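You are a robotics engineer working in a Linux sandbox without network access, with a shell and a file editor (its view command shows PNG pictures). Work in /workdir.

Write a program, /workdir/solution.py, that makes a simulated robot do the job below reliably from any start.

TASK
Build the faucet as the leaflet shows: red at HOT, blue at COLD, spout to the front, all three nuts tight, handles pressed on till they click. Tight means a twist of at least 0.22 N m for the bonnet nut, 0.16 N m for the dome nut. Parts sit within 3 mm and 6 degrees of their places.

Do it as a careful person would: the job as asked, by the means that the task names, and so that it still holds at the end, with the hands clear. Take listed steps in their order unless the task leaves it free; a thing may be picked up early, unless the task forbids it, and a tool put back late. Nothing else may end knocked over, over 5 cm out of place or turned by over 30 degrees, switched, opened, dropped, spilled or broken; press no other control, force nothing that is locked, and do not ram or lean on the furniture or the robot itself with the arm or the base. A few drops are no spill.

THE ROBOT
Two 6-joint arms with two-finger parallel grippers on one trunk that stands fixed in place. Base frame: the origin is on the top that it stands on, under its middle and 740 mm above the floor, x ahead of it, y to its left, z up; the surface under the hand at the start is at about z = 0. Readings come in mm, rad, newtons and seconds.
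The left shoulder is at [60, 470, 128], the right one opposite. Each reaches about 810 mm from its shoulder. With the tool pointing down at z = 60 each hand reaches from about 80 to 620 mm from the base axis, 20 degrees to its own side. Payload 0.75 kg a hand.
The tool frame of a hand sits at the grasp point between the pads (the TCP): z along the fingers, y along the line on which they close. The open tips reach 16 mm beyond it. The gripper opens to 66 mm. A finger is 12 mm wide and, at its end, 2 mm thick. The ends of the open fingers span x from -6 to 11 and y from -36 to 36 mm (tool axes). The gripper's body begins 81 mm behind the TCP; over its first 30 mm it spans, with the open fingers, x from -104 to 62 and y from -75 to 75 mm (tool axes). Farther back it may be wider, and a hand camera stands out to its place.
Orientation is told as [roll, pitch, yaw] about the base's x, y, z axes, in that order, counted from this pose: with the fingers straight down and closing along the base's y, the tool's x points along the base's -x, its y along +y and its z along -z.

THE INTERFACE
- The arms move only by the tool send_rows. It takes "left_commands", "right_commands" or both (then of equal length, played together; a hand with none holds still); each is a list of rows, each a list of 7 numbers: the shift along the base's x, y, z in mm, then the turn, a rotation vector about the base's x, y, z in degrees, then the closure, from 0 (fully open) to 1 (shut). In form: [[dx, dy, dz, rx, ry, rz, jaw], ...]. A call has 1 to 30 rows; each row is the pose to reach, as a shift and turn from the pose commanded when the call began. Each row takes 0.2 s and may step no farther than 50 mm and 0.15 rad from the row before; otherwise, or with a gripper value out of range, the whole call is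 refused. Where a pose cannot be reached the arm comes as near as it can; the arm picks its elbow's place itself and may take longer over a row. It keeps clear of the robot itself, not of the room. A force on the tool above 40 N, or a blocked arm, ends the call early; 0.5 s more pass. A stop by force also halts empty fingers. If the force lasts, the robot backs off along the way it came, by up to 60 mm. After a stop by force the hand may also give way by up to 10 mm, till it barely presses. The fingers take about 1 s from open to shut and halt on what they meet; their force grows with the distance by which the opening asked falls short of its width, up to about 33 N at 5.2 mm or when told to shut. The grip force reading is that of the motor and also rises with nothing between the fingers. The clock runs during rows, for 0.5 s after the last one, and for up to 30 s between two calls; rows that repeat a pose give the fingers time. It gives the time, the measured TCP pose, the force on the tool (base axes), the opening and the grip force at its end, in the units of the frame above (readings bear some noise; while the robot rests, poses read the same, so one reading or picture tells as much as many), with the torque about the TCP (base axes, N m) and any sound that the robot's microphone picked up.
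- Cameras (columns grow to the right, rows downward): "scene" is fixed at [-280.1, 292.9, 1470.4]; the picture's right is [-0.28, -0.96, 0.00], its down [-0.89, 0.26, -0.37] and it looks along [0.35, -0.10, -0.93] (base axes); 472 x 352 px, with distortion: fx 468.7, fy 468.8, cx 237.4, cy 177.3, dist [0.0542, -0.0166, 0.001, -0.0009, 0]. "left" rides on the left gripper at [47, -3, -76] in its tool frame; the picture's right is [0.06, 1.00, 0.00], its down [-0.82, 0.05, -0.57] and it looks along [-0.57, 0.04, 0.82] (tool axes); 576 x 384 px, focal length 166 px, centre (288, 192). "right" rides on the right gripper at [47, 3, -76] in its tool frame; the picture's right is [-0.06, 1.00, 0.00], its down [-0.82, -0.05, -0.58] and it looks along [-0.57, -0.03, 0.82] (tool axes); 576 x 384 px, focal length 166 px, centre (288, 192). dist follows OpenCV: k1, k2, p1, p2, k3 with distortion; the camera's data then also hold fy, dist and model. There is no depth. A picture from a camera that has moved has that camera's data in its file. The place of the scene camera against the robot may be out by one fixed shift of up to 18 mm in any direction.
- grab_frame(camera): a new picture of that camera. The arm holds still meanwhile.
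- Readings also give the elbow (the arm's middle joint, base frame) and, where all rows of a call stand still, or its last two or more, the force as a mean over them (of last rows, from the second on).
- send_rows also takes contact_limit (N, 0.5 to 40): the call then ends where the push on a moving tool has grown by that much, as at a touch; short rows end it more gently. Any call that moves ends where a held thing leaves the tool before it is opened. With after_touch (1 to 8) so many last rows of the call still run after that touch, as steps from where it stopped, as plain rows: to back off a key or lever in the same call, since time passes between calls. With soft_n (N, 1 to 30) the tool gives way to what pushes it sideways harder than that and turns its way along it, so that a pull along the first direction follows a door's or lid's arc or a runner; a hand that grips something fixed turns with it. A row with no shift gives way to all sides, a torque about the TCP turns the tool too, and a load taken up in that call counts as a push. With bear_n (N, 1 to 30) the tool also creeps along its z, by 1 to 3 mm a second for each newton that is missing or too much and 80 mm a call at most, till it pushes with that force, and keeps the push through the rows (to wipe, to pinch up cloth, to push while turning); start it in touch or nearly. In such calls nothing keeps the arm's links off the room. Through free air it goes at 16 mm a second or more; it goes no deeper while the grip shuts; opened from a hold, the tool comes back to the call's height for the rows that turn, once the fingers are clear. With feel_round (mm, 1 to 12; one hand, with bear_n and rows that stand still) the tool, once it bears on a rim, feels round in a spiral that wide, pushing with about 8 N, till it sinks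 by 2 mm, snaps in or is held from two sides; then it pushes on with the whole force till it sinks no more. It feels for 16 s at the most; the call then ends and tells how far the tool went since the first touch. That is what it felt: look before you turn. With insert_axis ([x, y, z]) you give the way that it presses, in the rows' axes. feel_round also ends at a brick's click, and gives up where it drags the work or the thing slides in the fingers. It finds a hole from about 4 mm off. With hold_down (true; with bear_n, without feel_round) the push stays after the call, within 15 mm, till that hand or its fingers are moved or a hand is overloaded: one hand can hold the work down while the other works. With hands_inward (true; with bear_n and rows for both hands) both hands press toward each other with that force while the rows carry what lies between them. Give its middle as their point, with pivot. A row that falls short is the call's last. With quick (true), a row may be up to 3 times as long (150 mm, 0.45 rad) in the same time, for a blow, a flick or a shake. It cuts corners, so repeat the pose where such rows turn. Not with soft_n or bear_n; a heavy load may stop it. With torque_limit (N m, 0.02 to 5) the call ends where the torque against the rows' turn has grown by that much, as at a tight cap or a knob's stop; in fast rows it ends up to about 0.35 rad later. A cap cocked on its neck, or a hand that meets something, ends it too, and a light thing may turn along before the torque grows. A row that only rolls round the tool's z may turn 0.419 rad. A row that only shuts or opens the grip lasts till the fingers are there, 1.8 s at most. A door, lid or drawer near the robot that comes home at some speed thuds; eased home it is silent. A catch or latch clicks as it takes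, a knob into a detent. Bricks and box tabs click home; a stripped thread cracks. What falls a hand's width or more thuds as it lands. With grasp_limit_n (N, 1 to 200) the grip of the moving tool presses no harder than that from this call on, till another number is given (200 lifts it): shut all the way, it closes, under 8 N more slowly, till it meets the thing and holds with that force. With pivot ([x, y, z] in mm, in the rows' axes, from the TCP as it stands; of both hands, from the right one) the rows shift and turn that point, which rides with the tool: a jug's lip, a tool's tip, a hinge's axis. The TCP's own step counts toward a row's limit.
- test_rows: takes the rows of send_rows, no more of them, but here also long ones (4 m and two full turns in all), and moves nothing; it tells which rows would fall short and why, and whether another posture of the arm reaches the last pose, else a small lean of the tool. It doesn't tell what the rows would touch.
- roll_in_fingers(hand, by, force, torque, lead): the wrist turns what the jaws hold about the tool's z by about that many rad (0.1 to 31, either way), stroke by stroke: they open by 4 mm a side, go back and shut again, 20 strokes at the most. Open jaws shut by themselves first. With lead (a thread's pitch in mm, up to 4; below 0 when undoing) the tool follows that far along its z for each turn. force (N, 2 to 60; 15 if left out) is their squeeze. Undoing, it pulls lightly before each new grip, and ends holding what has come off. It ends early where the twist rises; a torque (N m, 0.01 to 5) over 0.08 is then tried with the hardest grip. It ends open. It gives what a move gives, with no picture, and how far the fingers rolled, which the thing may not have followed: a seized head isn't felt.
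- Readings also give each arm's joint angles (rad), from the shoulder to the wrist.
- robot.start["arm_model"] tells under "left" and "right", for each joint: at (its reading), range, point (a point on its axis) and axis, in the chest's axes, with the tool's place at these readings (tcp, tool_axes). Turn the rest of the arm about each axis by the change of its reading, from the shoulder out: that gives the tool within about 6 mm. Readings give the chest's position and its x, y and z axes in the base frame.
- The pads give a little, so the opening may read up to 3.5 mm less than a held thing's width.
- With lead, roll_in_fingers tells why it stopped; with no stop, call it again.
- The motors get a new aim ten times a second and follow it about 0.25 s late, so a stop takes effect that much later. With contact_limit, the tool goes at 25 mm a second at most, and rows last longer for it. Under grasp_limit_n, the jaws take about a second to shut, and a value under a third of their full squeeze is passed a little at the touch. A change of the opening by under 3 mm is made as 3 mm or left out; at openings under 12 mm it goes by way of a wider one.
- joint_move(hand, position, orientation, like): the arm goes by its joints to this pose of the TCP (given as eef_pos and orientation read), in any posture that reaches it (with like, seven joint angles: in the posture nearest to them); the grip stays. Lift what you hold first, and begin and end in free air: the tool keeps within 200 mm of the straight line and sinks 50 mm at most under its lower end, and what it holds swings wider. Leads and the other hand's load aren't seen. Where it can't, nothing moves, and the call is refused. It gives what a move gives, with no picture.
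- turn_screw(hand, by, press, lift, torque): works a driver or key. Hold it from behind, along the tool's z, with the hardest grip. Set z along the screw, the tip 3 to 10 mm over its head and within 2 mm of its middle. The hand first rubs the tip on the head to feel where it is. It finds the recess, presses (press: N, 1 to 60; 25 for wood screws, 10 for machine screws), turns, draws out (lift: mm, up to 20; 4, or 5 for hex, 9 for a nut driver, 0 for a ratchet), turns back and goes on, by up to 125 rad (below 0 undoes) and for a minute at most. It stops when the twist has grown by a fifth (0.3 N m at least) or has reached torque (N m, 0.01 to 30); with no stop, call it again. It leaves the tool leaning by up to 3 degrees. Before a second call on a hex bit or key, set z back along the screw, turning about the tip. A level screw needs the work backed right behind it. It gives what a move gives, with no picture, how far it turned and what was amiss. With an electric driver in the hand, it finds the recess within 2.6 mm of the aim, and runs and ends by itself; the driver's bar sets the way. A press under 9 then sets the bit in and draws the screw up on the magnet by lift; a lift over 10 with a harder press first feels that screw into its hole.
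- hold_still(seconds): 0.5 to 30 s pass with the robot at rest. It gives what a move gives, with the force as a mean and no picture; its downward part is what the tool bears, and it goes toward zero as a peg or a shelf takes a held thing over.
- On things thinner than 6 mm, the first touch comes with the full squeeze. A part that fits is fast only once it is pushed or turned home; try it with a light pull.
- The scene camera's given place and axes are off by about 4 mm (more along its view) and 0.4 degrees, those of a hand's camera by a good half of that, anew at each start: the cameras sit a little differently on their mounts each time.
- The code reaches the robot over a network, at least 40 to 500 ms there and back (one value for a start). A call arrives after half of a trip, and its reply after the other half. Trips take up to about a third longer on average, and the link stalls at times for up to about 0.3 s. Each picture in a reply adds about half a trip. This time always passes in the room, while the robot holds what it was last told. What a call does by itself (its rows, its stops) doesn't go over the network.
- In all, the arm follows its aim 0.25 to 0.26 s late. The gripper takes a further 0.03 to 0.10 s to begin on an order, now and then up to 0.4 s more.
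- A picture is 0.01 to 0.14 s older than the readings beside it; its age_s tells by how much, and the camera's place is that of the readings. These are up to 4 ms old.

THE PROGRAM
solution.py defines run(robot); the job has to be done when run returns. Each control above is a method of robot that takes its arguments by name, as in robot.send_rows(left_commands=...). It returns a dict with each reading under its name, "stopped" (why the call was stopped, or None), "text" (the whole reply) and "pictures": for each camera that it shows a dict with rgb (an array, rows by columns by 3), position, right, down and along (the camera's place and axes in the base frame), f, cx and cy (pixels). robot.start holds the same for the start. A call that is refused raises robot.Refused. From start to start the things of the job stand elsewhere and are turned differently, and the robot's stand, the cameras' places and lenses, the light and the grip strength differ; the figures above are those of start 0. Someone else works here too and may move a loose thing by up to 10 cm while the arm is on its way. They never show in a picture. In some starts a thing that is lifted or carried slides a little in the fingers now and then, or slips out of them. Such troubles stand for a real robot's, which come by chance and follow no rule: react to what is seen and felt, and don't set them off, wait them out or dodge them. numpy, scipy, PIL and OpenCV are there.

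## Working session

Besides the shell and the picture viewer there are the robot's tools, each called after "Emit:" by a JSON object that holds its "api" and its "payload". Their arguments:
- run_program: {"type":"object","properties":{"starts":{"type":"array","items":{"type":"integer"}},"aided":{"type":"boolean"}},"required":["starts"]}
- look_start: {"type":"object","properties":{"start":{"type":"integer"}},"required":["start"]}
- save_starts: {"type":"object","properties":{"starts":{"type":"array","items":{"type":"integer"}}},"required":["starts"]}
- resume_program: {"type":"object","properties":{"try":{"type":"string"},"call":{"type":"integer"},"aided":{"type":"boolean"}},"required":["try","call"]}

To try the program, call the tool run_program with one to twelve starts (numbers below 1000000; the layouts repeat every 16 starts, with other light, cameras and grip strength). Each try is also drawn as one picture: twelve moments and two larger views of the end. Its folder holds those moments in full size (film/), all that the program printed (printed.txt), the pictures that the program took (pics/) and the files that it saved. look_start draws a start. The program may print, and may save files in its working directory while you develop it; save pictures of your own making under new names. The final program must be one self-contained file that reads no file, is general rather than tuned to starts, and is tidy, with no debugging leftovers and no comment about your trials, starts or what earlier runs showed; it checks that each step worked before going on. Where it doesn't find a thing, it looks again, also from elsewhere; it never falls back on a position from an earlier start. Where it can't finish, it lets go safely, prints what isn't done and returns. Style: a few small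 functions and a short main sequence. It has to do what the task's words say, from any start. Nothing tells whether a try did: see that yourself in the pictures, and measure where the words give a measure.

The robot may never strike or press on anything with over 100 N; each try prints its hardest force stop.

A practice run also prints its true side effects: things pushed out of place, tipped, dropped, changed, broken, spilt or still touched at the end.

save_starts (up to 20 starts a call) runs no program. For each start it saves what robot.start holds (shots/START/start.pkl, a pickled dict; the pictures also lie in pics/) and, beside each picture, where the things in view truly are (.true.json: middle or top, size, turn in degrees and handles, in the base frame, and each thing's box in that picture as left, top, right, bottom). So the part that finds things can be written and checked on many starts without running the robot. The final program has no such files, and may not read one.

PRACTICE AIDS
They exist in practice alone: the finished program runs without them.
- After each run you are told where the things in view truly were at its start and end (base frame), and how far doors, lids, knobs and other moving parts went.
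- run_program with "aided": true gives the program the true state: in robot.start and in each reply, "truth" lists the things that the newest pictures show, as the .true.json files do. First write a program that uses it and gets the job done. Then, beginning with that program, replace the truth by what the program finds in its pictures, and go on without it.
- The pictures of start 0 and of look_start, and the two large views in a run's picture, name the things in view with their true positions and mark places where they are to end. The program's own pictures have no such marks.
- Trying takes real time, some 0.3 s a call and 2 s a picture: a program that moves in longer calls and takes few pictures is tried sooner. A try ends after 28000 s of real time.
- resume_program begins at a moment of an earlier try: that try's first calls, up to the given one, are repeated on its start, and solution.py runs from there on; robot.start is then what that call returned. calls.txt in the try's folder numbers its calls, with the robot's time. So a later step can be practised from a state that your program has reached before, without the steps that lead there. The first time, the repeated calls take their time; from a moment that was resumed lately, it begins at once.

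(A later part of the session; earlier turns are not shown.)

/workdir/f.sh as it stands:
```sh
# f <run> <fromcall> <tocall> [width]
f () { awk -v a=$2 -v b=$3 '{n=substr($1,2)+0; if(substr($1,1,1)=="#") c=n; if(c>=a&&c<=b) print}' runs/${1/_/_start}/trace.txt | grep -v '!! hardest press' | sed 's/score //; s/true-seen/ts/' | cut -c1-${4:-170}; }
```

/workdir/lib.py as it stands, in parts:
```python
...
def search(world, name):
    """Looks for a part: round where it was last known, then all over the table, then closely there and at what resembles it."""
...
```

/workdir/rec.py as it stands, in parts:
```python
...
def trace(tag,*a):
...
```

Emit:
{"api": "run_program", "payload": {"starts": [337,339,340,341,343,344,345,347,348,349,350,351], "aided": true}}

```text
start 337: the program ran to its end; ended at 1238 s after 677 calls; force stops 0; side effects: none; picture: runs/034_start337/film.png
truly, at the start (base frame, mm): faucet base middle [352.0, 167.0, 63.0], turned -91.0 degrees; hot cartridge middle [255.0, 241.0, 24.0], turned 83.0 degrees; bell cover middle [242.0, 2.0, 14.0], turned 92.0 degrees; cold cartridge middle [444.0, 239.0, 24.0], turned -21.0 degrees; bell cover middle [140.0, 77.0, 14.0], turned 10.0 degrees; bearing ring middle [257.0, 459.0, 22.0], turned -105.0 degrees; swivel spout middle [373.0, 505.0, 57.0], turned -105.0 degrees; bonnet nut middle [148.0, -31.0, 8.0], turned -44.0 degrees; hot handle middle [483.0, -163.0, 13.0], turned -54.0 degrees; bonnet nut middle [221.0, -146.0, 8.0], turned -113.0 degrees; cold handle middle [328.0, -91.0, 13.0], turned -2.0 degrees; dome nut middle [478.0, -29.0, 11.0], turned -105.0 degrees; small-parts cup middle [389.0, -380.0, 50.0], turned -92.0 degrees; mesh lid middle [409.0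, -473.0, 13.0], turned -87.0 degrees; slotted lid middle [409.0, -563.0, 13.0], turned -88.0 degrees; cutlery cup middle [249.0, -380.0, 50.0], turned -88.0 degrees
truly, at the end (base frame, mm): faucet base middle [349.0, 168.0, 63.0], turned -90.0 degrees; bell cover middle [348.0, 67.0, 74.0], turned -44.0 degrees; bell cover middle [350.0, 271.0, 74.0], turned -156.0 degrees; swivel spout middle [257.0, 170.0, 113.0], turned -91.0 degrees; hot handle middle [350.0, 270.0, 105.0], turned -89.0 degrees; cold handle middle [349.0, 66.0, 105.0], turned -90.0 degrees; dome nut middle [349.0, 168.0, 125.0], turned 160.0 degrees; small-parts cup middle [389.0, -380.0, 50.0], turned -92.0 degrees; cutlery cup middle [249.0, -380.0, 50.0], turned -88.0 degrees; faucet parts board middle [353.0, 469.0, 25.0], turned -105.0 degrees; mesh lid middle [409.0, -473.0, 13.0], turned -87.0 degrees; cutlery cup middle [389.0, -282.0, 50.0], turned -93.0 degrees; cutlery cup middle [249.0, -282.0, 50.0], turned -89.0 degrees; slotted lid middle [409.0, -563.0, 13.0], turned -88.0 degrees; carrier frame middle [259.0, -600.0, 18.0], turned -90.0 degrees; carrier leaflet middle [628.0, -600.0, 133.0], turned -90.0 degrees
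The faucet is built.

start 339: the program ran to its end; ended at 1570 s after 698 calls; force stops 0; side effects: none; picture: runs/034_start339/film.png
truly, at the start (base frame, mm): faucet base middle [367.0, 163.0, 63.0], turned -92.0 degrees; hot cartridge middle [129.0, 269.0, 24.0], turned -40.0 degrees; bell cover middle [112.0, 180.0, 14.0], turned -173.0 degrees; cold cartridge middle [491.0, 315.0, 24.0], turned 25.0 degrees; bell cover middle [233.0, 123.0, 14.0], turned -102.0 degrees; bearing ring middle [220.0, 398.0, 22.0], turned -87.0 degrees; swivel spout middle [315.0, 478.0, 57.0], turned -87.0 degrees; bonnet nut middle [166.0, -25.0, 8.0], turned -116.0 degrees; hot handle middle [423.0, -172.0, 13.0], turned 147.0 degrees; bonnet nut middle [250.0, -73.0, 8.0], turned -26.0 degrees; cold handle middle [340.0, -73.0, 13.0], turned -40.0 degrees; dome nut middle [482.0, -73.0, 11.0], turned -102.0 degrees; small-parts cup middle [389.0, -380.0, 50.0], turned -92.0 degrees; mesh lid middle [409.0, -473.0, 13.0], turned -87.0 degrees; slotted lid middle [409.0, -563.0, 13.0], turned -88.0 degrees; cutlery cup middle [249.0, -380.0, 50.0], turned -88.0 degrees
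truly, at the end (base frame, mm): faucet base middle [362.0, 165.0, 63.0], turned -91.0 degrees; bell cover middle [364.0, 266.0, 74.0], turned 34.0 degrees; bell cover middle [359.0, 63.0, 74.0], turned 151.0 degrees; swivel spout middle [270.0, 168.0, 113.0], turned -92.0 degrees; hot handle middle [364.0, 266.0, 105.0], turned 88.0 degrees; cold handle middle [360.0, 63.0, 105.0], turned -92.0 degrees; dome nut middle [362.0, 165.0, 125.0], turned 100.0 degrees; small-parts cup middle [389.0, -380.0, 50.0], turned -92.0 degrees; cutlery cup middle [249.0, -380.0, 50.0], turned -88.0 degrees; faucet parts board middle [308.0, 438.0, 25.0], turned -87.0 degrees; mesh lid middle [409.0, -473.0, 13.0], turned -87.0 degrees; cutlery cup middle [389.0, -282.0, 50.0], turned -93.0 degrees; cutlery cup middle [249.0, -282.0, 50.0], turned -89.0 degrees; slotted lid middle [409.0, -563.0, 13.0], turned -88.0 degrees; carrier frame middle [259.0, -600.0, 18.0], turned -90.0 degrees; carrier leaflet middle [628.0, -600.0, 133.0], turned -90.0 degrees
The faucet is built.

start 340: the program ran to its end; ended at 1379 s after 711 calls; force stops 0; side effects: none; picture: runs/034_start340/film.png
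truly, at the start (base frame, mm): faucet base middle [330.0, 147.0, 63.0], turned -96.0 degrees; hot cartridge middle [170.0, 150.0, 24.0], turned -38.0 degrees; bell cover middle [457.0, 190.0, 14.0], turned -5.0 degrees; cold cartridge middle [338.0, 313.0, 9.0], turned -109.0 degrees; bell cover middle [190.0, 13.0, 14.0], turned -44.0 degrees; bearing ring middle [273.0, 372.0, 22.0], turned -75.0 degrees; swivel spout middle [350.0, 470.0, 57.0], turned -75.0 degrees; bonnet nut middle [319.0, -42.0, 8.0], turned -94.0 degrees; hot handle middle [294.0, -157.0, 13.0], turned -76.0 degrees; bonnet nut middle [196.0, -77.0, 8.0], turned -60.0 degrees; cold handle middle [455.0, -56.0, 13.0], turned -111.0 degrees; dome nut middle [488.0, -141.0, 11.0], turned -117.0 degrees; small-parts cup middle [389.0, -380.0, 50.0], turned -92.0 degrees; mesh lid middle [409.0, -473.0, 13.0], turned -87.0 degrees; slotted lid middle [409.0, -563.0, 13.0], turned -88.0 degrees; cutlery cup middle [249.0, -380.0, 50.0], turned -88.0 degrees
truly, at the end (base frame, mm): faucet base middle [327.0, 148.0, 63.0], turned -96.0 degrees; bell cover middle [336.0, 249.0, 74.0], turned -40.0 degrees; bell cover middle [317.0, 47.0, 74.0], turned 41.0 degrees; swivel spout middle [235.0, 157.0, 113.0], turned -96.0 degrees; hot handle middle [337.0, 249.0, 105.0], turned -95.0 degrees; cold handle middle [316.0, 47.0, 105.0], turned -96.0 degrees; dome nut middle [327.0, 148.0, 125.0], turned 141.0 degrees; small-parts cup middle [389.0, -380.0, 50.0], turned -92.0 degrees; cutlery cup middle [249.0, -380.0, 50.0], turned -88.0 degrees; faucet parts board middle [351.0, 429.0, 25.0], turned -75.0 degrees; mesh lid middle [409.0, -473.0, 13.0], turned -87.0 degrees; cutlery cup middle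 [389.0, -282.0, 50.0], turned -93.0 degrees; cutlery cup middle [249.0, -282.0, 50.0], turned -89.0 degrees; slotted lid middle [409.0, -563.0, 13.0], turned -88.0 degrees; carrier frame middle [259.0, -600.0, 18.0], turned -90.0 degrees; carrier leaflet middle [628.0, -600.0, 133.0], turned -90.0 degrees
The faucet is built.

start 341: the program ran to its end; ended at 1269 s after 682 calls; force stops 0; side effects: none; picture: runs/034_start341/film.png
truly, at the start (base frame, mm): faucet base middle [356.0, 152.0, 63.0], turned -91.0 degrees; hot cartridge middle [184.0, 266.0, 24.0], turned 94.0 degrees; bell cover middle [173.0, 156.0, 14.0], turned 169.0 degrees; cold cartridge middle [244.0, 155.0, 24.0], turned 130.0 degrees; bell cover middle [244.0, 30.0, 14.0], turned 87.0 degrees; bearing ring middle [261.0, 405.0, 22.0], turned -80.0 degrees; swivel spout middle [346.0, 495.0, 57.0], turned -80.0 degrees; bonnet nut middle [159.0, -28.0, 8.0], turned 38.0 degrees; hot handle middle [444.0, -181.0, 13.0], turned -80.0 degrees; bonnet nut middle [257.0, -77.0, 8.0], turned -70.0 degrees; cold handle middle [338.0, -92.0, 13.0], turned -37.0 degrees; dome nut middle [539.0, -80.0, 11.0], turned -83.0 degrees; small-parts cup middle [389.0, -380.0, 50.0], turned -92.0 degrees; mesh lid middle [409.0, -473.0, 13.0], turned -87.0 degrees; slotted lid middle [409.0, -563.0, 13.0], turned -88.0 degrees; cutlery cup middle [249.0, -380.0, 50.0], turned -88.0 degrees
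truly, at the end (base frame, mm): faucet base middle [352.0, 153.0, 63.0], turned -90.0 degrees; bell cover middle [352.0, 255.0, 74.0], turned -101.0 degrees; bell cover middle [351.0, 51.0, 74.0], turned -19.0 degrees; swivel spout middle [260.0, 155.0, 113.0], turned -91.0 degrees; hot handle middle [353.0, 255.0, 105.0], turned -90.0 degrees; cold handle middle [351.0, 51.0, 105.0], turned -90.0 degrees; dome nut middle [352.0, 153.0, 125.0], turned 35.0 degrees; small-parts cup middle [389.0, -380.0, 50.0], turned -92.0 degrees; cutlery cup middle [249.0, -380.0, 50.0], turned -88.0 degrees; faucet parts board middle [344.0, 454.0, 25.0], turned -80.0 degrees; mesh lid middle [409.0, -473.0, 13.0], turned -87.0 degrees; cutlery cup middle [389.0, -282.0, 50.0], turned -93.0 degrees; cutlery cup middle [249.0, -282.0, 50.0], turned -89.0 degrees; slotted lid middle [409.0, -563.0, 13.0], turned -88.0 degrees; carrier frame middle [259.0, -600.0, 18.0], turned -90.0 degrees; carrier leaflet middle [628.0, -600.0, 133.0], turned -90.0 degrees
The faucet is built.

start 343: the program ran to its end; ended at 1835 s after 730 calls; force stops 0; side effects: none; picture: runs/034_start343/film.png
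truly, at the start (base frame, mm): faucet base middle [340.0, 119.0, 63.0], turned 96.0 degrees; hot cartridge middle [343.0, 510.0, 24.0], turned 21.0 degrees; bell cover middle [463.0, 8.0, 14.0], turned -2.0 degrees; cold cartridge middle [420.0, 353.0, 36.0], turned -153.0 degrees; bell cover middle [220.0, 45.0, 14.0], turned -107.0 degrees; bearing ring middle [226.0, 366.0, 22.0], turned -91.0 degrees; swivel spout middle [327.0, 439.0, 57.0], turned -91.0 degrees; bonnet nut middle [151.0, -8.0, 8.0], turned -99.0 degrees; hot handle middle [349.0, -213.0, 13.0], turned -104.0 degrees; bonnet nut middle [160.0, -86.0, 8.0], turned 32.0 degrees; cold handle middle [433.0, -144.0, 13.0], turned 0.0 degrees; dome nut middle [514.0, -186.0, 11.0], turned -94.0 degrees; small-parts cup middle [389.0, -430.0, 50.0], turned -92.0 degrees; mesh lid middle [409.0, -523.0, 13.0], turned -87.0 degrees; cutlery cup middle [389.0, -332.0, 50.0], turned -93.0 degrees; cutlery cup middle [249.0, -430.0, 50.0], turned -88.0 degrees
truly, at the end (base frame, mm): faucet base middle [335.0, 120.0, 63.0], turned 97.0 degrees; bell cover middle [322.0, 222.0, 74.0], turned -98.0 degrees; bell cover middle [348.0, 20.0, 74.0], turned 142.0 degrees; swivel spout middle [426.0, 131.0, 113.0], turned 97.0 degrees; hot handle middle [347.0, 19.0, 105.0], turned 6.0 degrees; cold handle middle [322.0, 222.0, 105.0], turned 98.0 degrees; dome nut middle [335.0, 120.0, 125.0], turned -61.0 degrees; small-parts cup middle [389.0, -430.0, 50.0], turned -92.0 degrees; cutlery cup middle [249.0, -430.0, 50.0], turned -88.0 degrees; cutlery cup middle [389.0, -332.0, 50.0], turned -93.0 degrees; faucet parts board middle [316.0, 399.0, 25.0], turned -91.0 degrees; cutlery cup middle [249.0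, -332.0, 50.0], turned -89.0 degrees; mesh lid middle [409.0, -523.0, 13.0], turned -87.0 degrees; slotted lid middle [409.0, -613.0, 13.0], turned -88.0 degrees; carrier frame middle [259.0, -650.0, 18.0], turned -90.0 degrees; carrier leaflet middle [628.0, -650.0, 133.0], turned -90.0 degrees
The faucet is built.

start 344: the program ran to its end; ended at 1519 s after 742 calls; force stops 0; side effects: none; picture: runs/034_start344/film.png
truly, at the start (base frame, mm): faucet base middle [373.0, 169.0, 63.0], turned -91.0 degrees; hot cartridge middle [472.0, 110.0, 24.0], turned -72.0 degrees; bell cover middle [219.0, 49.0, 14.0], turned 135.0 degrees; cold cartridge middle [476.0, 222.0, 24.0], turned 76.0 degrees; bell cover middle [635.0, -152.0, 14.0], turned -39.0 degrees; bearing ring middle [239.0, 439.0, 22.0], turned -96.0 degrees; swivel spout middle [345.0, 504.0, 57.0], turned -96.0 degrees; bonnet nut middle [295.0, -39.0, 8.0], turned -116.0 degrees; hot handle middle [330.0, -170.0, 13.0], turned -96.0 degrees; bonnet nut middle [171.0, -144.0, 8.0], turned -84.0 degrees; cold handle middle [381.0, -69.0, 13.0], turned -39.0 degrees; dome nut middle [471.0, -94.0, 11.0], turned -81.0 degrees; small-parts cup middle [389.0, -380.0, 50.0], turned -92.0 degrees; mesh lid middle [409.0, -473.0, 13.0], turned -87.0 degrees; slotted lid middle [409.0, -563.0, 13.0], turned -88.0 degrees; cutlery cup middle [249.0, -380.0, 50.0], turned -88.0 degrees
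truly, at the end (base frame, mm): faucet base middle [369.0, 170.0, 63.0], turned -91.0 degrees; bell cover middle [371.0, 272.0, 74.0], turned -169.0 degrees; bell cover middle [366.0, 69.0, 74.0], turned -33.0 degrees; swivel spout middle [277.0, 172.0, 113.0], turned -91.0 degrees; hot handle middle [371.0, 272.0, 105.0], turned 179.0 degrees; cold handle middle [366.0, 68.0, 105.0], turned 89.0 degrees; dome nut middle [369.0, 170.0, 125.0], turned 70.0 degrees; small-parts cup middle [389.0, -380.0, 50.0], turned -92.0 degrees; cutlery cup middle [249.0, -380.0, 50.0], turned -88.0 degrees; faucet parts board middle [332.0, 465.0, 25.0], turned -96.0 degrees; cutlery cup middle [389.0, -282.0, 50.0], turned -93.0 degrees; mesh lid middle [409.0, -473.0, 13.0], turned -87.0 degrees; cutlery cup middle [249.0, -282.0, 50.0], turned -89.0 degrees; slotted lid middle [409.0, -563.0, 13.0], turned -88.0 degrees; carrier frame middle [259.0, -600.0, 18.0], turned -90.0 degrees; carrier leaflet middle [628.0, -600.0, 133.0], turned -90.0 degrees
The faucet is built.

start 345: the program ran to its end; ended at 1482 s after 687 calls; force stops 0; side effects: none; picture: runs/034_start345/film.png
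truly, at the start (base frame, mm): faucet base middle [396.0, 156.0, 63.0], turned -90.0 degrees; hot cartridge middle [170.0, 259.0, 24.0], turned -16.0 degrees; bell cover middle [248.0, 126.0, 14.0], turned 74.0 degrees; cold cartridge middle [306.0, 300.0, 9.0], turned -53.0 degrees; bell cover middle [138.0, 87.0, 14.0], turned 77.0 degrees; bearing ring middle [247.0, 386.0, 22.0], turned -88.0 degrees; swivel spout middle [344.0, 464.0, 57.0], turned -88.0 degrees; bonnet nut middle [285.0, 39.0, 8.0], turned -173.0 degrees; hot handle middle [418.0, -160.0, 13.0], turned -84.0 degrees; bonnet nut middle [224.0, -112.0, 8.0], turned 22.0 degrees; cold handle middle [335.0, -90.0, 13.0], turned -12.0 degrees; dome nut middle [588.0, -73.0, 11.0], turned -105.0 degrees; small-parts cup middle [389.0, -380.0, 50.0], turned -92.0 degrees; mesh lid middle [409.0, -473.0, 13.0], turned -87.0 degrees; slotted lid middle [409.0, -563.0, 13.0], turned -88.0 degrees; cutlery cup middle [249.0, -380.0, 50.0], turned -88.0 degrees
truly, at the end (base frame, mm): faucet base middle [389.0, 158.0, 63.0], turned -91.0 degrees; bell cover middle [389.0, 260.0, 74.0], turned -168.0 degrees; bell cover middle [388.0, 57.0, 74.0], turned 150.0 degrees; swivel spout middle [297.0, 160.0, 113.0], turned -91.0 degrees; hot handle middle [390.0, 260.0, 105.0], turned -91.0 degrees; cold handle middle [388.0, 57.0, 105.0], turned 0.0 degrees; dome nut middle [389.0, 158.0, 125.0], turned -121.0 degrees; small-parts cup middle [389.0, -380.0, 50.0], turned -92.0 degrees; cutlery cup middle [249.0, -380.0, 50.0], turned -88.0 degrees; faucet parts board middle [336.0, 424.0, 25.0], turned -88.0 degrees; mesh lid middle [409.0, -473.0, 13.0], turned -87.0 degrees; cutlery cup middle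 [389.0, -282.0, 50.0], turned -93.0 degrees; cutlery cup middle [249.0, -282.0, 50.0], turned -89.0 degrees; slotted lid middle [409.0, -563.0, 13.0], turned -88.0 degrees; carrier frame middle [259.0, -600.0, 18.0], turned -90.0 degrees; carrier leaflet middle [628.0, -600.0, 133.0], turned -90.0 degrees
Mishap with the bell cover: it is no longer where it was
The faucet is built.

start 347: the program ran to its end; ended at 1359 s after 686 calls; force stops 0; side effects: none; picture: runs/034_start347/film.png
truly, at the start (base frame, mm): faucet base middle [382.0, 212.0, 63.0], turned -91.0 degrees; hot cartridge middle [470.0, 190.0, 24.0], turned -101.0 degrees; bell cover middle [254.0, 55.0, 14.0], turned 88.0 degrees; cold cartridge middle [216.0, 297.0, 24.0], turned -44.0 degrees; bell cover middle [145.0, 239.0, 14.0], turned 90.0 degrees; bearing ring middle [243.0, 449.0, 22.0], turned -98.0 degrees; swivel spout middle [352.0, 510.0, 57.0], turned -98.0 degrees; bonnet nut middle [138.0, 42.0, 8.0], turned -115.0 degrees; hot handle middle [351.0, -130.0, 13.0], turned -79.0 degrees; bonnet nut middle [185.0, -90.0, 8.0], turned -77.0 degrees; cold handle middle [393.0, -21.0, 13.0], turned -26.0 degrees; dome nut middle [477.0, -101.0, 11.0], turned -82.0 degrees; slotted lid middle [409.0, -513.0, 13.0], turned -88.0 degrees; mesh lid middle [409.0, -423.0, 13.0], turned -87.0 degrees; small-parts cup middle [389.0, -330.0, 50.0], turned -92.0 degrees; carrier frame middle [259.0, -550.0, 18.0], turned -90.0 degrees
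truly, at the end (base frame, mm): faucet base middle [379.0, 212.0, 63.0], turned -92.0 degrees; bell cover middle [376.0, 111.0, 74.0], turned -4.0 degrees; bell cover middle [381.0, 314.0, 74.0], turned 57.0 degrees; swivel spout middle [287.0, 215.0, 113.0], turned -92.0 degrees; hot handle middle [382.0, 314.0, 105.0], turned -92.0 degrees; cold handle middle [376.0, 110.0, 105.0], turned 88.0 degrees; dome nut middle [379.0, 212.0, 125.0], turned 180.0 degrees; small-parts cup middle [389.0, -330.0, 50.0], turned -92.0 degrees; faucet parts board middle [337.0, 472.0, 25.0], turned -98.0 degrees; mesh lid middle [409.0, -423.0, 13.0], turned -87.0 degrees; cutlery cup middle [249.0, -330.0, 50.0], turned -88.0 degrees; slotted lid middle [409.0, -513.0, 13.0], turned -88.0 degrees; cutlery cup middle [389.0, -232.0, 50.0], turned -93.0 degrees; carrier frame middle [259.0, -550.0, 18.0], turned -90.0 degrees; cutlery cup middle [249.0, -232.0, 50.0], turned -89.0 degrees; carrier leaflet middle [628.0, -550.0, 133.0], turned -90.0 degrees
The faucet is built.

start 348: the program ran to its end; ended at 1505 s after 766 calls; force stops 0; side effects: none; picture: runs/034_start348/film.png
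truly, at the start (base frame, mm): faucet base middle [355.0, 169.0, 63.0], turned -91.0 degrees; hot cartridge middle [263.0, 300.0, 24.0], turned 140.0 degrees; bell cover middle [479.0, 3.0, 14.0], turned -60.0 degrees; cold cartridge middle [205.0, 190.0, 24.0], turned 106.0 degrees; bell cover middle [184.0, 61.0, 14.0], turned -105.0 degrees; bearing ring middle [234.0, 408.0, 22.0], turned -97.0 degrees; swivel spout middle [341.0, 470.0, 57.0], turned -97.0 degrees; bonnet nut middle [174.0, -103.0, 8.0], turned 0.0 degrees; hot handle middle [375.0, -192.0, 13.0], turned -74.0 degrees; bonnet nut middle [295.0, -152.0, 8.0], turned -116.0 degrees; cold handle middle [318.0, -56.0, 13.0], turned 138.0 degrees; dome nut middle [525.0, -111.0, 11.0], turned -91.0 degrees; small-parts cup middle [389.0, -380.0, 50.0], turned -92.0 degrees; mesh lid middle [409.0, -473.0, 13.0], turned -87.0 degrees; slotted lid middle [409.0, -563.0, 13.0], turned -88.0 degrees; cutlery cup middle [249.0, -380.0, 50.0], turned -88.0 degrees
truly, at the end (base frame, mm): faucet base middle [349.0, 169.0, 63.0], turned -92.0 degrees; bell cover middle [345.0, 67.0, 74.0], turned 28.0 degrees; bell cover middle [353.0, 271.0, 74.0], turned -3.0 degrees; swivel spout middle [257.0, 173.0, 113.0], turned -92.0 degrees; hot handle middle [354.0, 270.0, 105.0], turned 88.0 degrees; cold handle middle [345.0, 68.0, 105.0], turned -92.0 degrees; dome nut middle [349.0, 169.0, 125.0], turned 10.0 degrees; small-parts cup middle [389.0, -380.0, 50.0], turned -92.0 degrees; faucet parts board middle [327.0, 432.0, 25.0], turned -97.0 degrees; cutlery cup middle [249.0, -380.0, 50.0], turned -88.0 degrees; mesh lid middle [409.0, -473.0, 13.0], turned -87.0 degrees; cutlery cup middle [389.0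, -282.0, 50.0], turned -93.0 degrees; cutlery cup middle [249.0, -282.0, 50.0], turned -89.0 degrees; slotted lid middle [409.0, -563.0, 13.0], turned -88.0 degrees; carrier frame middle [259.0, -600.0, 18.0], turned -90.0 degrees; carrier leaflet middle [628.0, -600.0, 133.0], turned -90.0 degrees
Mishap with the bonnet nut: stopped in row 20 (right hand): the held thing left the tool; the commanded pose is now the measured one
The faucet is built.

start 349: the program ran to its end; ended at 1421 s after 728 calls; force stops 0; side effects: none; picture: runs/034_start349/film.png
truly, at the start (base frame, mm): faucet base middle [367.0, 176.0, 63.0], turned -91.0 degrees; hot cartridge middle [266.0, 157.0, 24.0], turned -101.0 degrees; bell cover middle [121.0, 3.0, 14.0], turned -2.0 degrees; cold cartridge middle [185.0, 165.0, 24.0], turned 99.0 degrees; bell cover middle [479.0, -5.0, 14.0], turned 93.0 degrees; bearing ring middle [246.0, 406.0, 22.0], turned -93.0 degrees; swivel spout middle [349.0, 476.0, 57.0], turned -93.0 degrees; bonnet nut middle [191.0, -5.0, 8.0], turned -84.0 degrees; hot handle middle [376.0, -173.0, 13.0], turned -66.0 degrees; bonnet nut middle [85.0, -102.0, 8.0], turned -97.0 degrees; cold handle middle [338.0, -70.0, 13.0], turned -41.0 degrees; dome nut middle [473.0, -148.0, 11.0], turned -102.0 degrees; small-parts cup middle [389.0, -380.0, 50.0], turned -92.0 degrees; mesh lid middle [409.0, -473.0, 13.0], turned -87.0 degrees; slotted lid middle [409.0, -563.0, 13.0], turned -88.0 degrees; cutlery cup middle [249.0, -380.0, 50.0], turned -88.0 degrees
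truly, at the end (base frame, mm): faucet base middle [364.0, 177.0, 63.0], turned -91.0 degrees; bell cover middle [367.0, 278.0, 74.0], turned -79.0 degrees; bell cover middle [362.0, 76.0, 74.0], turned -31.0 degrees; swivel spout middle [272.0, 179.0, 113.0], turned -91.0 degrees; hot handle middle [366.0, 279.0, 105.0], turned -1.0 degrees; cold handle middle [362.0, 75.0, 105.0], turned -91.0 degrees; dome nut middle [364.0, 177.0, 125.0], turned 14.0 degrees; small-parts cup middle [389.0, -380.0, 50.0], turned -92.0 degrees; cutlery cup middle [249.0, -380.0, 50.0], turned -88.0 degrees; faucet parts board middle [338.0, 437.0, 25.0], turned -93.0 degrees; mesh lid middle [409.0, -473.0, 13.0], turned -87.0 degrees; cutlery cup middle [389.0, -282.0, 50.0], turned -93.0 degrees; cutlery cup middle [249.0, -282.0, 50.0], turned -89.0 degrees; slotted lid middle [409.0, -563.0, 13.0], turned -88.0 degrees; carrier frame middle [259.0, -600.0, 18.0], turned -90.0 degrees; carrier leaflet middle [628.0, -600.0, 133.0], turned -90.0 degrees
Mishap with the bell cover: it is no longer where it was
Mishap with the dome nut: it is no longer where it was
Mishap with the dome nut: it is no longer where it was
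The faucet is built.

start 350: the program ran to its end; ended at 1551 s after 784 calls; force stops 0; side effects: none; picture: runs/034_start350/film.png
truly, at the start (base frame, mm): faucet base middle [274.0, 179.0, 63.0], turned 97.0 degrees; hot cartridge middle [403.0, 135.0, 24.0], turned 82.0 degrees; bell cover middle [503.0, -188.0, 14.0], turned 121.0 degrees; cold cartridge middle [491.0, 420.0, 16.0], turned -82.0 degrees; bell cover middle [406.0, 53.0, 14.0], turned -23.0 degrees; bearing ring middle [236.0, 405.0, 22.0], turned -86.0 degrees; swivel spout middle [330.0, 486.0, 57.0], turned -86.0 degrees; bonnet nut middle [233.0, -94.0, 8.0], turned -68.0 degrees; hot handle middle [360.0, -178.0, 13.0], turned -74.0 degrees; bonnet nut middle [220.0, -206.0, 8.0], turned 40.0 degrees; cold handle middle [362.0, -61.0, 13.0], turned -9.0 degrees; dome nut middle [501.0, -77.0, 11.0], turned -88.0 degrees; small-parts cup middle [389.0, -380.0, 50.0], turned -92.0 degrees; mesh lid middle [409.0, -473.0, 13.0], turned -87.0 degrees; slotted lid middle [409.0, -563.0, 13.0], turned -88.0 degrees; cutlery cup middle [249.0, -380.0, 50.0], turned -88.0 degrees
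truly, at the end (base frame, mm): faucet base middle [268.0, 181.0, 63.0], turned 96.0 degrees; bell cover middle [257.0, 283.0, 74.0], turned 8.0 degrees; bell cover middle [279.0, 80.0, 74.0], turned -137.0 degrees; swivel spout middle [359.0, 190.0, 113.0], turned 96.0 degrees; hot handle middle [278.0, 80.0, 105.0], turned 5.0 degrees; cold handle middle [257.0, 283.0, 105.0], turned -84.0 degrees; dome nut middle [268.0, 181.0, 125.0], turned 175.0 degrees; small-parts cup middle [389.0, -380.0, 50.0], turned -92.0 degrees; cutlery cup middle [249.0, -380.0, 50.0], turned -88.0 degrees; faucet parts board middle [323.0, 445.0, 25.0], turned -86.0 degrees; mesh lid middle [409.0, -473.0, 13.0], turned -87.0 degrees; cutlery cup middle [389.0, -282.0, 50.0], turned -93.0 degrees; cutlery cup middle [249.0, -282.0, 50.0], turned -89.0 degrees; slotted lid middle [409.0, -563.0, 13.0], turned -88.0 degrees; carrier frame middle [259.0, -600.0, 18.0], turned -90.0 degrees; carrier leaflet middle [628.0, -600.0, 133.0], turned -90.0 degrees
The faucet is built.

start 351: the program ran to its end; ended at 2074 s after 838 calls; force stops 0; side effects: none; picture: runs/034_start351/film.png
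truly, at the start (base frame, mm): faucet base middle [222.0, 56.0, 63.0], turned -179.0 degrees; hot cartridge middle [348.0, 210.0, 24.0], turned 17.0 degrees; bell cover middle [431.0, 147.0, 14.0], turned -153.0 degrees; cold cartridge middle [210.0, 485.0, 36.0], turned -12.0 degrees; bell cover middle [79.0, -88.0, 14.0], turned -142.0 degrees; bearing ring middle [254.0, 390.0, 22.0], turned -90.0 degrees; swivel spout middle [326.0, 580.0, 16.0], turned -161.0 degrees; bonnet nut middle [237.0, -48.0, 8.0], turned 165.0 degrees; hot handle middle [458.0, -185.0, 13.0], turned -75.0 degrees; bonnet nut middle [243.0, -196.0, 8.0], turned -97.0 degrees; cold handle middle [370.0, -66.0, 13.0], turned -45.0 degrees; dome nut middle [550.0, -135.0, 11.0], turned -61.0 degrees; small-parts cup middle [389.0, -380.0, 50.0], turned -92.0 degrees; mesh lid middle [409.0, -473.0, 13.0], turned -87.0 degrees; slotted lid middle [409.0, -563.0, 13.0], turned -88.0 degrees; cutlery cup middle [249.0, -380.0, 50.0], turned -88.0 degrees
truly, at the end (base frame, mm): faucet base middle [221.0, 53.0, 63.0], turned -177.0 degrees; bell cover middle [322.0, 59.0, 74.0], turned -166.0 degrees; bell cover middle [120.0, 47.0, 74.0], turned -139.0 degrees; swivel spout middle [215.0, 145.0, 113.0], turned -176.0 degrees; hot handle middle [323.0, 59.0, 105.0], turned 93.0 degrees; cold handle middle [120.0, 48.0, 105.0], turned -89.0 degrees; dome nut middle [221.0, 53.0, 125.0], turned -21.0 degrees; small-parts cup middle [389.0, -380.0, 50.0], turned -92.0 degrees; cutlery cup middle [249.0, -380.0, 50.0], turned -88.0 degrees; faucet parts board middle [344.0, 425.0, 25.0], turned -90.0 degrees; mesh lid middle [409.0, -473.0, 13.0], turned -87.0 degrees; cutlery cup middle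 [389.0, -282.0, 50.0], turned -93.0 degrees; cutlery cup middle [249.0, -282.0, 50.0], turned -89.0 degrees; slotted lid middle [409.0, -563.0, 13.0], turned -88.0 degrees; carrier frame middle [259.0, -600.0, 18.0], turned -90.0 degrees; carrier leaflet middle [628.0, -600.0, 133.0], turned -90.0 degrees
Mishap with the spout: it is no longer where it was
Mishap with the spout: it is no longer where it was
Mishap with the spout: stopped in row 11 (left hand): the held thing left the tool; the commanded pose is now the measured one
The faucet is built.
```

```bash
cd /workdir; for s in 345 349 351; do echo == $s; grep -B4 -A3 "mishap" runs/034_start$s/trace.txt | cut -c1-175; done
```

```text
== 345
#264 inspect: bonnet nut [380.4  55.8  67.6] tilt 0 yaw 178.8 score 0.80/0.80 true-seen [ 8.5  0.2 -1.6] foot 66 tilt 0 yaw 86

#264 move: bell cover left cost 4.3 at [239.8 127.6  25.3] to [384.9 258.7  60.7] tilts 0 0 cpu 139
#266 loose: bell cover [238.3 127.3   0.3] tilt 0 yaw 0.0 score 0.13/0.00 true-seen [52.7 51.7 -0.3] foot 0 tilt 0 yaw 73
#267 mishap: bell cover it is no longer where it was
#271 found: bell cover [283.5 179.7   0.2] tilt 0 0.80/0.96 true-seen [ 7.5 -0.7 -0.2] foot 0 tilt 0 yaw 73 cpu 141

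#271 move: bell cover left cost 4.3 at [283.5 179.7  25.2] to [384.9 258.7  60.7] tilts 0 0 cpu 142
== 349
#337 set down: [196.3  57.9  27.3] miss [0.3 0.4 1.8] F [0.9 1.8 3.4] Tz 0.05 q6 0.91 gap 41.8

#340 move: bell cover left cost 4.3 at [200.3  60.4  25. ] to [363.8  68.1  60.8] tilts 0 0 cpu 113
#344 loose: bell cover [199.6  59.8   0. ] tilt 0 yaw 0.0 score 0.12/0.00 true-seen [43.4 60.2 -0. ] foot 0 tilt 0 yaw 85
#345 mishap: bell cover it is no longer where it was
#349 found: bell cover [243.8 115.4  -0. ] tilt 0 0.75/0.93 true-seen [-0.8  4.6  0. ] foot 0 tilt 0 yaw 85 cpu 114

#349 move: bell cover left cost 4.3 at [243.8 115.4  25. ] to [363.8  68.1  60.8] tilts 0 0 cpu 115
--
#484 set down: [158.2  -0.1  20.5] miss [-1.6 -0.1 -0.8] F [0.8 1.  5.8] Tz -0.02 q6 1.89 gap 36.7

#487 move: dome nut left cost 5.1 at [158.4  -0.1  20.5] to [366.8 170.8 113.5] tilts 0 0 cpu 149
#490 loose: dome nut [157.8   1.2   0.1] tilt 0 yaw 0.0 score 0.55/0.81 true-seen [2.3 0.8 0.1] foot 0 tilt 0 yaw 47
#491 mishap: dome nut it is no longer where it was
#495 found: dome nut [161.   -1.8  -0. ] tilt 0 0.69/0.86 true-seen [-1.   3.8  0.1] foot 0 tilt 0 yaw 47 cpu 150

#495 move: dome nut left cost 5.1 at [161.   -1.8  20.5] to [366.8 170.8 113.5] tilts 0 0 cpu 151
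#497 loose: dome nut [158.1  -2.7  -0.2] tilt 0 yaw 0.0 score 0.53/0.83 true-seen [1.9 4.7 0.3] foot 0 tilt 0 yaw 47
#498 mishap: dome nut it is no longer where it was
#503 found: dome nut [157.6  -0.6  -0. ] tilt 0 0.75/0.85 true-seen [2.4 2.6 0.1] foot 0 tilt 0 yaw 47 cpu 152

#503 move: dome nut left cost 5.1 at [157.6  -0.6  20.5] to [366.8 170.8 113.5] tilts 0 0 cpu 153
== 351
#456 found: spout [498.2  18.6  22.1] tilt 17 0.58/0.93 true-seen [-3.7  4.8 -7.8] foot -37 tilt 12 yaw -134 cpu 173

#456 move: spout left cost 6.8 at [440.9  76.   41.2] to [222.2  53.2  70. ] tilts 17 0 cpu 174
#458 loose: spout [495.3  25.7  19.8] tilt 17 yaw 136.0 score 0.50/0.95 true-seen [ 0.5 -1.1 -5.5] foot -37 tilt 12 yaw -134
#459 mishap: spout it is no longer where it was
#463 found: spout none [(array([430.1,  92.6,  29.6]), np.float64(0.17))] [([424.0, 94.0, 30.0], 12)] cpu 181
#465 found: spout [499.6  25.   22.1] tilt 17 0.61/0.90 true-seen [-2.7  0.8 -7.7] foot -37 tilt 12 yaw -134 cpu 189

#465 move: spout left cost 9.4 at [442.1  78.8  33.5] to [222.2  53.2  70. ] tilts 17 0 cpu 190
#467 loose: spout [493.6  27.2  19.8] tilt 17 yaw 135.9 score 0.51/0.94 true-seen [ 2.1 -2.7 -5.5] foot -37 tilt 12 yaw -134
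#468 mishap: spout it is no longer where it was
#472 found: spout none [(array([429.4,  92. ,  15.5]), np.float64(0.18))] [([424.0, 94.0, 30.0], 12)] cpu 197
#474 found: spout none [(array([431. ,  89.6,  29.7]), np.float64(0.17))] [([424.0, 94.0, 30.0], 12)] cpu 205
#512 found: spout none [(array([431.2,  93.5,  29.6]), np.float64(0.18))] [([424.0, 94.0, 30.0], 12)] cpu 217
--
#527 closed in: [441.1  79.3  28.2] miss [ 0.  -0.  -1.9] F [-1.6  0.   0.8] Tz -0.06 q6 -0.04 gap 39.8
#528 shut: [441.3  79.5  27.5] miss [ 0.2  0.2 -2.6] F [-1.8  0.4  2.1] Tz 0.02 q6 -0.04 gap 16.4
#530 held: spout [497.7  23.2  67.3] tilt 24 yaw 135.6 score 0.74/1.00 hand [-77.4  -1.   24.2] true-seen [-3.7  2.1  1.4] foot -12 tilt 23 yaw -135
#531  !! stopped in row 11 (left hand): the held thing left the tool; the commanded pose is now the measured one
#534 mishap: spout stopped in row 11 (left hand): the held thing left the tool; the commanded pose is now the measured one
#538 found: spout [438.2  -7.7   6.2] tilt 12 0.72/0.95 true-seen [-1.4 -0.2  0.3] foot -37 tilt 12 yaw -159 cpu 450

#538 move: spout left cost 10.8 at [411.9  67.2  31.4] to [222.2  53.2  70. ] tilts 19 14 cpu 465
```

```bash
cd /workdir && cat > /tmp/an.py <<'EOF'
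import re,glob,sys,numpy as np,collections
for f in sorted(glob.glob(f'/workdir/runs/{sys.argv[1]}*/trace.txt')):
    out=[]; name=''; C=collections.Counter(); mf=0; fin=[]; prev=''
    for l in open(f):
        m=re.match(r'#(\d+) move: ([a-z ]+) (left|right) cost (\S+)',l)
        if m:
            name=m[2]; C['move']+=1
            if float(m[4])>15: out.append(f'cost {name} {m[4]}')
        m=re.match(r'#(\d+) (\w+): ([a-z ]+) \[(.*?)\] tilt (\d+) yaw \S+ score (\S+)/(\S+).*true-seen \[(.*?)\] foot (\S+) tilt (\d+)',l)
        if m:
            d=np.array(m[8].split(),float)
            if m[3]!='base' and m[3]!='spout' and abs(int(m[5])-int(m[10]))>6 and int(m[10])<60: out.append(f'#{m[1]} {m[2]} {m[3]} tilt {m[5]}/{m[10]}')
            if m[2]=='base' and float(m[6])<0.5: C['lowbase']+=1
            if m[2]=='inspect' and float(m[6])*float(m[7])<0.55: out.append(f'#{m[1]} weak {m[3]} {m[6]}/{m[7]}')
        m=re.match(r'#(\d+) (\w[\w ]*): \[.*?\] miss \[(.*?)\] F \[(.*?)\] Tz (\S+)',l)
        if m:
            F=np.linalg.norm(np.array(m[4].split(),float)); C[m[2]]+=1
            if F>22 and m[2]!='press': out.append(f'#{m[1]} {m[2]} {name} F{F:.0f}')
            if m[2]=='press': mf=max(mf,F)
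            if m[2]=='wind': tz=m[5]
            if m[2]=='stroke' and prev=='wind' and abs(float(tz))>0.2: fin.append(tz)
            prev=m[2]
        if '!!' in l and not re.search('torque grew|heard',l): out.append(l.strip()[:70])
    print(f.split('/')[-2][9:],'moves',C['move'],'rock',C['rock'],'drag',C['drag'],'lowbase',C['lowbase'],'press %.0f'%mf,'tight',*fin,l.strip()); print('   ',*out,sep='; ')
EOF
./py /tmp/an.py 034; ./py /tmp/sa.py | tail -3
```

```text
337 moves 12 rock 0 drag 0 lowbase 0 press 26 tight 0.33 0.37 0.29 peak MB 272 cpu 161
   ; #82 weak hot cartridge 0.60/0.69; #118 weak cold cartridge 0.78/0.65; #348 weak bell cover 0.64/0.84
339 moves 13 rock 0 drag 0 lowbase 0 press 27 tight 0.33 0.37 0.29 peak MB 275 cpu 164
   ; #73 weak hot cartridge 0.72/0.72; #101 weak cold cartridge 0.77/0.69; #334 weak bell cover 0.62/0.84
340 moves 14 rock 3 drag 0 lowbase 2 press 30 tight 0.37 0.36 0.30 peak MB 277 cpu 239
   ; #74 weak hot cartridge 0.70/0.70; cost cold cartridge 32.3; cost cold cartridge 17.2; #134 weak cold cartridge 0.74/0.70
341 moves 13 rock 2 drag 0 lowbase 0 press 25 tight 0.40 0.36 0.29 peak MB 272 cpu 160
   ; #79 weak hot cartridge 0.66/0.68; #107 weak cold cartridge 0.78/0.66
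343 moves 13 rock 7 drag 1 lowbase 0 press 25 tight 0.36 0.33 0.28 peak MB 274 cpu 181
   ; #77 weak hot cartridge 0.70/0.75; #110 weak cold cartridge 0.72/0.60; #123 held bonnet nut tilt 18/0; #631 weak hot handle 0.62/0.74; #641 weak hot handle 0.48/0.64
344 moves 14 rock 4 drag 0 lowbase 0 press 27 tight 0.33 0.36 0.29 peak MB 273 cpu 169
   ; #72 weak hot cartridge 0.73/0.71; #102 weak cold cartridge 0.78/0.66
345 moves 14 rock 3 drag 0 lowbase 0 press 28 tight 0.37 0.35 0.27 peak MB 273 cpu 203
   ; cost cold cartridge 19.8
347 moves 13 rock 3 drag 0 lowbase 0 press 26 tight 0.33 0.33 0.29 peak MB 274 cpu 163
   ; #98 weak cold cartridge 0.78/0.68
348 moves 14 rock 6 drag 0 lowbase 0 press 26 tight 0.35 0.36 0.27 peak MB 332 cpu 293
   ; #68 weak hot cartridge 0.68/0.70; #100 weak cold cartridge 0.76/0.61; #198  !! stopped in row 20 (right hand): the held thing left the tool;
349 moves 17 rock 0 drag 0 lowbase 0 press 26 tight 0.34 0.37 0.27 peak MB 274 cpu 175
   ; #70 weak hot cartridge 0.67/0.69; #104 weak cold cartridge 0.76/0.63
350 moves 15 rock 3 drag 0 lowbase 0 press 31 tight 0.33 0.44 0.27 peak MB 273 cpu 264
   ; cost cold cartridge 17.2; #769 weak cold handle 0.79/0.65
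351 moves 16 rock 4 drag 0 lowbase 0 press 29 tight 0.34 0.33 0.29 peak MB 347 cpu 509
   ; #64 held hot cartridge tilt 15/1; #66 held hot cartridge tilt 12/1; #86 weak hot cartridge 0.45/0.03; #118 weak cold cartridge 0.77/0.62; #149 weak bonnet nut 0.58/0.06; cost spout 19.2; #531  !! stopped in row 11 (left hand): the held thing left the tool; 
029 029 029 029 030 030 030 030 030 030 030 030 030 030 030 030 033 033 033_start326; #149 side off 0.0 true-side -2.3 ->FAIL; #176 side off -0.6 true-side -1.3 ->ok
033 033 033 034 034 034 034 034 034 034 034 034 034 034_start350; #479 side off -0.7 true-side 0.3 ->FAIL; #504 side off -0.8 true-side -1.2 ->ok
034 
```

```bash
cd /workdir && . ./f.sh; f 034_351 50 90 | cut -c1-170; echo; f 034_351 147 153 | cut -c1-170; echo; f 034_351 425 458 | cut -c1-170;  f 034_351 512 527 | cut -c1-170
```

```text
#51 held: hot cartridge [348.  212.1  29.6] tilt 0 yaw -0.0 0.77/0.73 hand [-0.6  0.  43. ] ts [ 0.1 -1.   0.9] foot 30 tilt 0 yaw 18
#54 base: base [222.8  56.7   0.3] tilt 0 yaw -179.6 0.76/0.81 ts [ -0.8  -0.7 -19.8] foot 0 tilt 0 yaw -179
#54 held: hot cartridge [323.1  56.4  85.6] tilt 0 yaw 120.7 0.70/0.29 hand [-1.3  0.1 46. ] ts [0.7 0.6 2.9] foot 89 tilt 1 yaw 139
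#54 offset: [-1.3 -1.1 25.4]
#57 base: base [222.9  56.4   0.4] tilt 0 yaw -179.5 0.75/0.76 ts [ -0.9  -0.4 -19.9] foot 0 tilt 0 yaw -179
#57 held: hot cartridge [325.   57.3  78.6] tilt 0 yaw 120.4 0.67/0.24 hand [-1.2  0.2 45.7] ts [1.  0.7 2.9] foot 81 tilt 0 yaw 139
#57 offset: [ 0.5  0.1 18.3]
#58 lower: [326.5  58.4 123.4] miss [0.8 0.7 2.4] F [ 1.  -3.3  2.7] Tz -0.02 q6 1.88 gap 14.6
#59 lower: [326.5  57.6 119.3] miss [ 0.8 -0.1  1.3] F [ 1.7 -1.2  3.5] Tz -0.01 q6 1.88 gap 14.6
#60 lower: [324.5  57.4 116.8] miss [-1.2 -0.3  1.8] F [ 1.1 -1.2  7.7] Tz -0.04 q6 1.88 gap 14.6
#61 lower: [324.8  57.5 112.5] miss [-0.9 -0.2  0.5] F [-0.8  1.1  1.6] Tz -0.03 q6 1.88 gap 14.6
#62 lower: [324.8  57.6 109.9] miss [-0.9 -0.1  0.9] F [-0.6  0.9  3.2] Tz -0.01 q6 1.87 gap 14.6
#63 lower: [324.8  57.7 107.2] miss [-0.9  0.   1.2] F [ 0.4 -1.2  2.7] Tz -0.02 q6 1.88 gap 14.6
#64 base: base [223.1  56.7   0.6] tilt 0 yaw -179.6 0.74/0.76 ts [ -1.1  -0.7 -20.1] foot 0 tilt 0 yaw -179
#64 held: hot cartridge [331.6  58.8  58.7] tilt 15 yaw 120.0 0.63/0.24 hand [ 6.8  0.2 48.4] ts [-1.5 -0.1  5.6] foot 64 tilt 1 yaw 139
#64 offset: [ 6.9  1.5 -1.8]
#66 base: base [222.8  56.9   0.6] tilt 0 yaw -179.7 0.76/0.81 ts [ -0.8  -0.9 -20.1] foot 0 tilt 0 yaw -179
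#66 held: hot cartridge [328.7  58.7  83.1] tilt 12 yaw 120.4 0.70/0.27 hand [ 3.7  0.3 51.5] ts [1.1 0.8 8.9] foot 91 tilt 1 yaw 139
#66 offset: [ 4.2  1.2 22.5]
#68 base: base [222.8  56.5   0. ] tilt 0 yaw -179.5 0.72/0.66 ts [ -0.8  -0.5 -19.5] foot 0 tilt 0 yaw -179
#68 held: hot cartridge [319.6  55.8  81.4] tilt 8 yaw 120.6 0.65/0.20 hand [-1.8  0.3 51.4] ts [4.  1.3 7.3] foot 86 tilt 12 yaw 138
#68 offset: [-4.8 -1.6 21.4]
#72 base: base [223.1  56.6   0.4] tilt 0 yaw -179.5 0.75/0.82 ts [ -1.1  -0.6 -19.9] foot 0 tilt 0 yaw -179
#72 held: hot cartridge [324.6  57.5  79.5] tilt 0 yaw 120.7 0.69/0.20 hand [-2.   0.3 51. ] ts [3.4 1.5 8. ] foot 86 tilt 4 yaw 139
#72 offset: [-0.1  0.1 19.1]
#73 lower: [330.6  59.7 126.5] miss [0.8 0.6 0.4] F [-0.5 -0.7  2.2] Tz 0.02 q6 1.92 gap 14.6
#74 lower: [330.5  59.7 124.3] miss [0.7 0.6 1.3] F [ 1.8 -1.8  2.6] Tz -0.02 q6 1.92 gap 14.6
#75 lower: [330.2  59.8 121.1] miss [0.4 0.7 1.1] F [ 0.1 -0.2  2.5] Tz 0.00 q6 1.92 gap 14.6
#76 lower: [330.   59.9 119.4] miss [0.2 0.8 2.4] F [ 3.3 -3.3  8.1] Tz -0.01 q6 1.92 gap 14.6
#77 lower: [330.7  59.4 119.4] miss [0.8 0.3 5.4] F [ 3.  -4.2 12. ] Tz -0.01 q6 1.92 gap 14.6
#78 rock: [330.3  59.4 119.5] miss [0.4 0.3 5.4] F [ 6.9 -8.4  2.6] Tz 0.02 q6 1.91 gap 14.6
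#79 rock: [327.2  58.  115.1] miss [-2.7 -1.1  1. ] F [ 5.6 -7.9  1. ] Tz 0.03 q6 1.91 gap 14.6
#80 lower: [327.2  58.4 112.1] miss [-2.7 -0.7  1. ] F [-2.8  2.1  1.3] Tz -0.02 q6 1.91 gap 14.6
#81 base: base [223.2  56.7   0.5] tilt 0 yaw -179.5 0.73/0.75 ts [ -1.2  -0.7 -20. ] foot 0 tilt 0 yaw -179
#81 held: hot cartridge [322.8  56.5  62. ] tilt 0 yaw 120.8 0.65/0.22 hand [-1.4  0.4 50.2] ts [3.1 1.5 6.5] foot 68 tilt 4 yaw 139
#81 offset: [-2.  -1.   1.4]
#86 base: base [222.1  55.8   0.3] tilt 0 yaw -179.4 0.64/0.71 ts [ -0.1   0.2 -19.8] foot 0 tilt 0 yaw -179
#86 inspect: hot cartridge [323.7  57.   59.7] tilt 0 yaw 90.6 0.45/0.03 ts [ 0.3  0.  -0.2] foot 60 tilt 0 yaw 139

#86 move: cold cartridge left cost 4.0 at [211.  485.2  50.9] to [120.5  54.7  60.3] tilts 0 0 cpu 87
#88 loose: cold cartridge [210.1 485.3  11.8] tilt 0 yaw 0.0 0.78/0.56 ts [-0.1 -0.3 -0.3] foot 12 tilt 0 yaw -12
#90 loose: cold cartridge [210.2 485.2  11.7] tilt 0 yaw 0.0 0.78/0.60 ts [-0.2 -0.2 -0.2] foot 12 tilt 0 yaw -12

#149 base: base [222.4  55.5   0.2] tilt 0 yaw -179.4 0.68/0.78 ts [ -0.4   0.5 -19.7] foot 0 tilt 0 yaw -179
#149 inspect: bonnet nut [323.7  56.6  68.5] tilt 1 yaw 90.6 0.58/0.06 ts [0.4 0.4 2.5] foot 71 tilt 0 yaw 60
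#151 base: base [222.8  56.5   0.5] tilt 0 yaw -179.6 0.76/0.71 ts [ -0.8  -0.5 -20. ] foot 0 tilt 0 yaw -179
#151 inspect: bonnet nut [324.3  57.4  70.6] tilt 0 yaw 90.4 0.78/0.88 ts [-0.3 -0.4  0.4] foot 71 tilt 0 yaw 60

#425 set down: [161.8 175.7  31.6] miss [-1.2 -0.8  0. ] F [-0.5 -0.2  0.1] Tz 0.00 q6 1.78 gap 16.9
#432 found: spout [ 82.7 178.1  19.5] tilt 90 0.62/0.97 ts [0.3 1.5 0.4] foot -9 tilt 90 yaw 155 cpu 142

#432 move: spout left cost 19.2 at [166.  181.7  28.5] to [494.9  25.1   6.2] tilts 50 44 cpu 164
#434 loose: spout [ 82.2 178.8  18.7] tilt 90 yaw -26.1 0.70/0.95 ts [0.8 0.5 1.2] foot -9 tilt 90 yaw 155
#436 loose: spout [ 82.1 178.7  18.9] tilt 90 yaw -26.0 0.70/0.96 ts [0.9 0.4 1.1] foot -9 tilt 90 yaw 155
#440 closed in: [164.9 183.1  21.2] miss [-0.4  0.4  0.3] F [0.6 0.1 2.2] Tz -0.14 q6 0.49 gap 25.9
#441 shut: [165.3 182.9  20.9] miss [-0.   0.2  0. ] F [0.7 0.8 3.9] Tz -0.14 q6 0.50 gap 16.7
#443 held: spout [ 82.1 175.2  66.1] tilt 88 yaw -24.7 0.68/1.00 hand [70.8 -1.3 45.5] ts [1.9 0.7 0.5] foot 43 tilt 90 yaw 162
#446 held: spout [496.5  27.6  41.1] tilt 12 yaw 135.7 0.70/1.00 hand [71.1 -2.1 44.3] ts [-0.9  1.5  0.1] foot -2 tilt 12 yaw -134
#449 set down: [441.7  85.3  30.8] miss [-0.4 -0.2 -0.7] F [0.3 0.2 1.4] Tz -0.19 q6 -2.71 gap 16.7
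#456 found: spout [498.2  18.6  22.1] tilt 17 0.58/0.93 ts [-3.7  4.8 -7.8] foot -37 tilt 12 yaw -134 cpu 173

#456 move: spout left cost 6.8 at [440.9  76.   41.2] to [222.2  53.2  70. ] tilts 17 0 cpu 174
#458 loose: spout [495.3  25.7  19.8] tilt 17 yaw 136.0 0.50/0.95 ts [ 0.5 -1.1 -5.5] foot -37 tilt 12 yaw -134
#512 found: spout none [(array([431.2,  93.5,  29.6]), np.float64(0.18))] [([424.0, 94.0, 30.0], 12)] cpu 217
#512 found: hot handle [ 458.6 -186.6    0.3] tilt 0 0.78/0.81 ts [-0.6  1.6 -0.3] foot 0 tilt 0 yaw -75 cpu 227
#512 found: cold handle [370.2 -66.1   0.4] tilt 0 0.81/0.92 ts [-0.2  0.1 -0.4] foot 0 tilt 0 yaw -45 cpu 232
#512 found: dome nut [ 550.1 -135.1   -0. ] tilt 0 0.78/0.94 ts [-0.   0.1  0.1] foot 0 tilt 0 yaw -61 cpu 237
#517 found: spout none [(array([429. ,  88. ,  29.6]), np.float64(0.17))] [([424.0, 94.0, 30.0], 12)] cpu 253
#519 found: spout none [(array([432.6,  89.2,  29.6]), np.float64(0.17))] [([424.0, 94.0, 30.0], 12)] cpu 261
#519 found: spout [497.6  24.5   7.9] tilt 16 0.64/0.92 ts [-3.   0.3  1.2] foot -37 tilt 12 yaw -134 cpu 438

#519 move: spout left cost 9.9 at [441.   81.1  31.2] to [222.2  53.2  70. ] tilts 16 0 cpu 439
#521 loose: spout [497.2  24.    3. ] tilt 12 yaw 135.3 0.71/0.99 ts [-3.3  1.4  2.2] foot -37 tilt 12 yaw -134
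#523 loose: spout [497.6  24.1   3.6] tilt 12 yaw 135.4 0.77/1.00 ts [-3.6  1.4  1.6] foot -37 tilt 12 yaw -134
#527 closed in: [441.1  79.3  28.2] miss [ 0.  -0.  -1.9] F [-1.6  0.   0.8] Tz -0.06 q6 -0.04 gap 39.8
```

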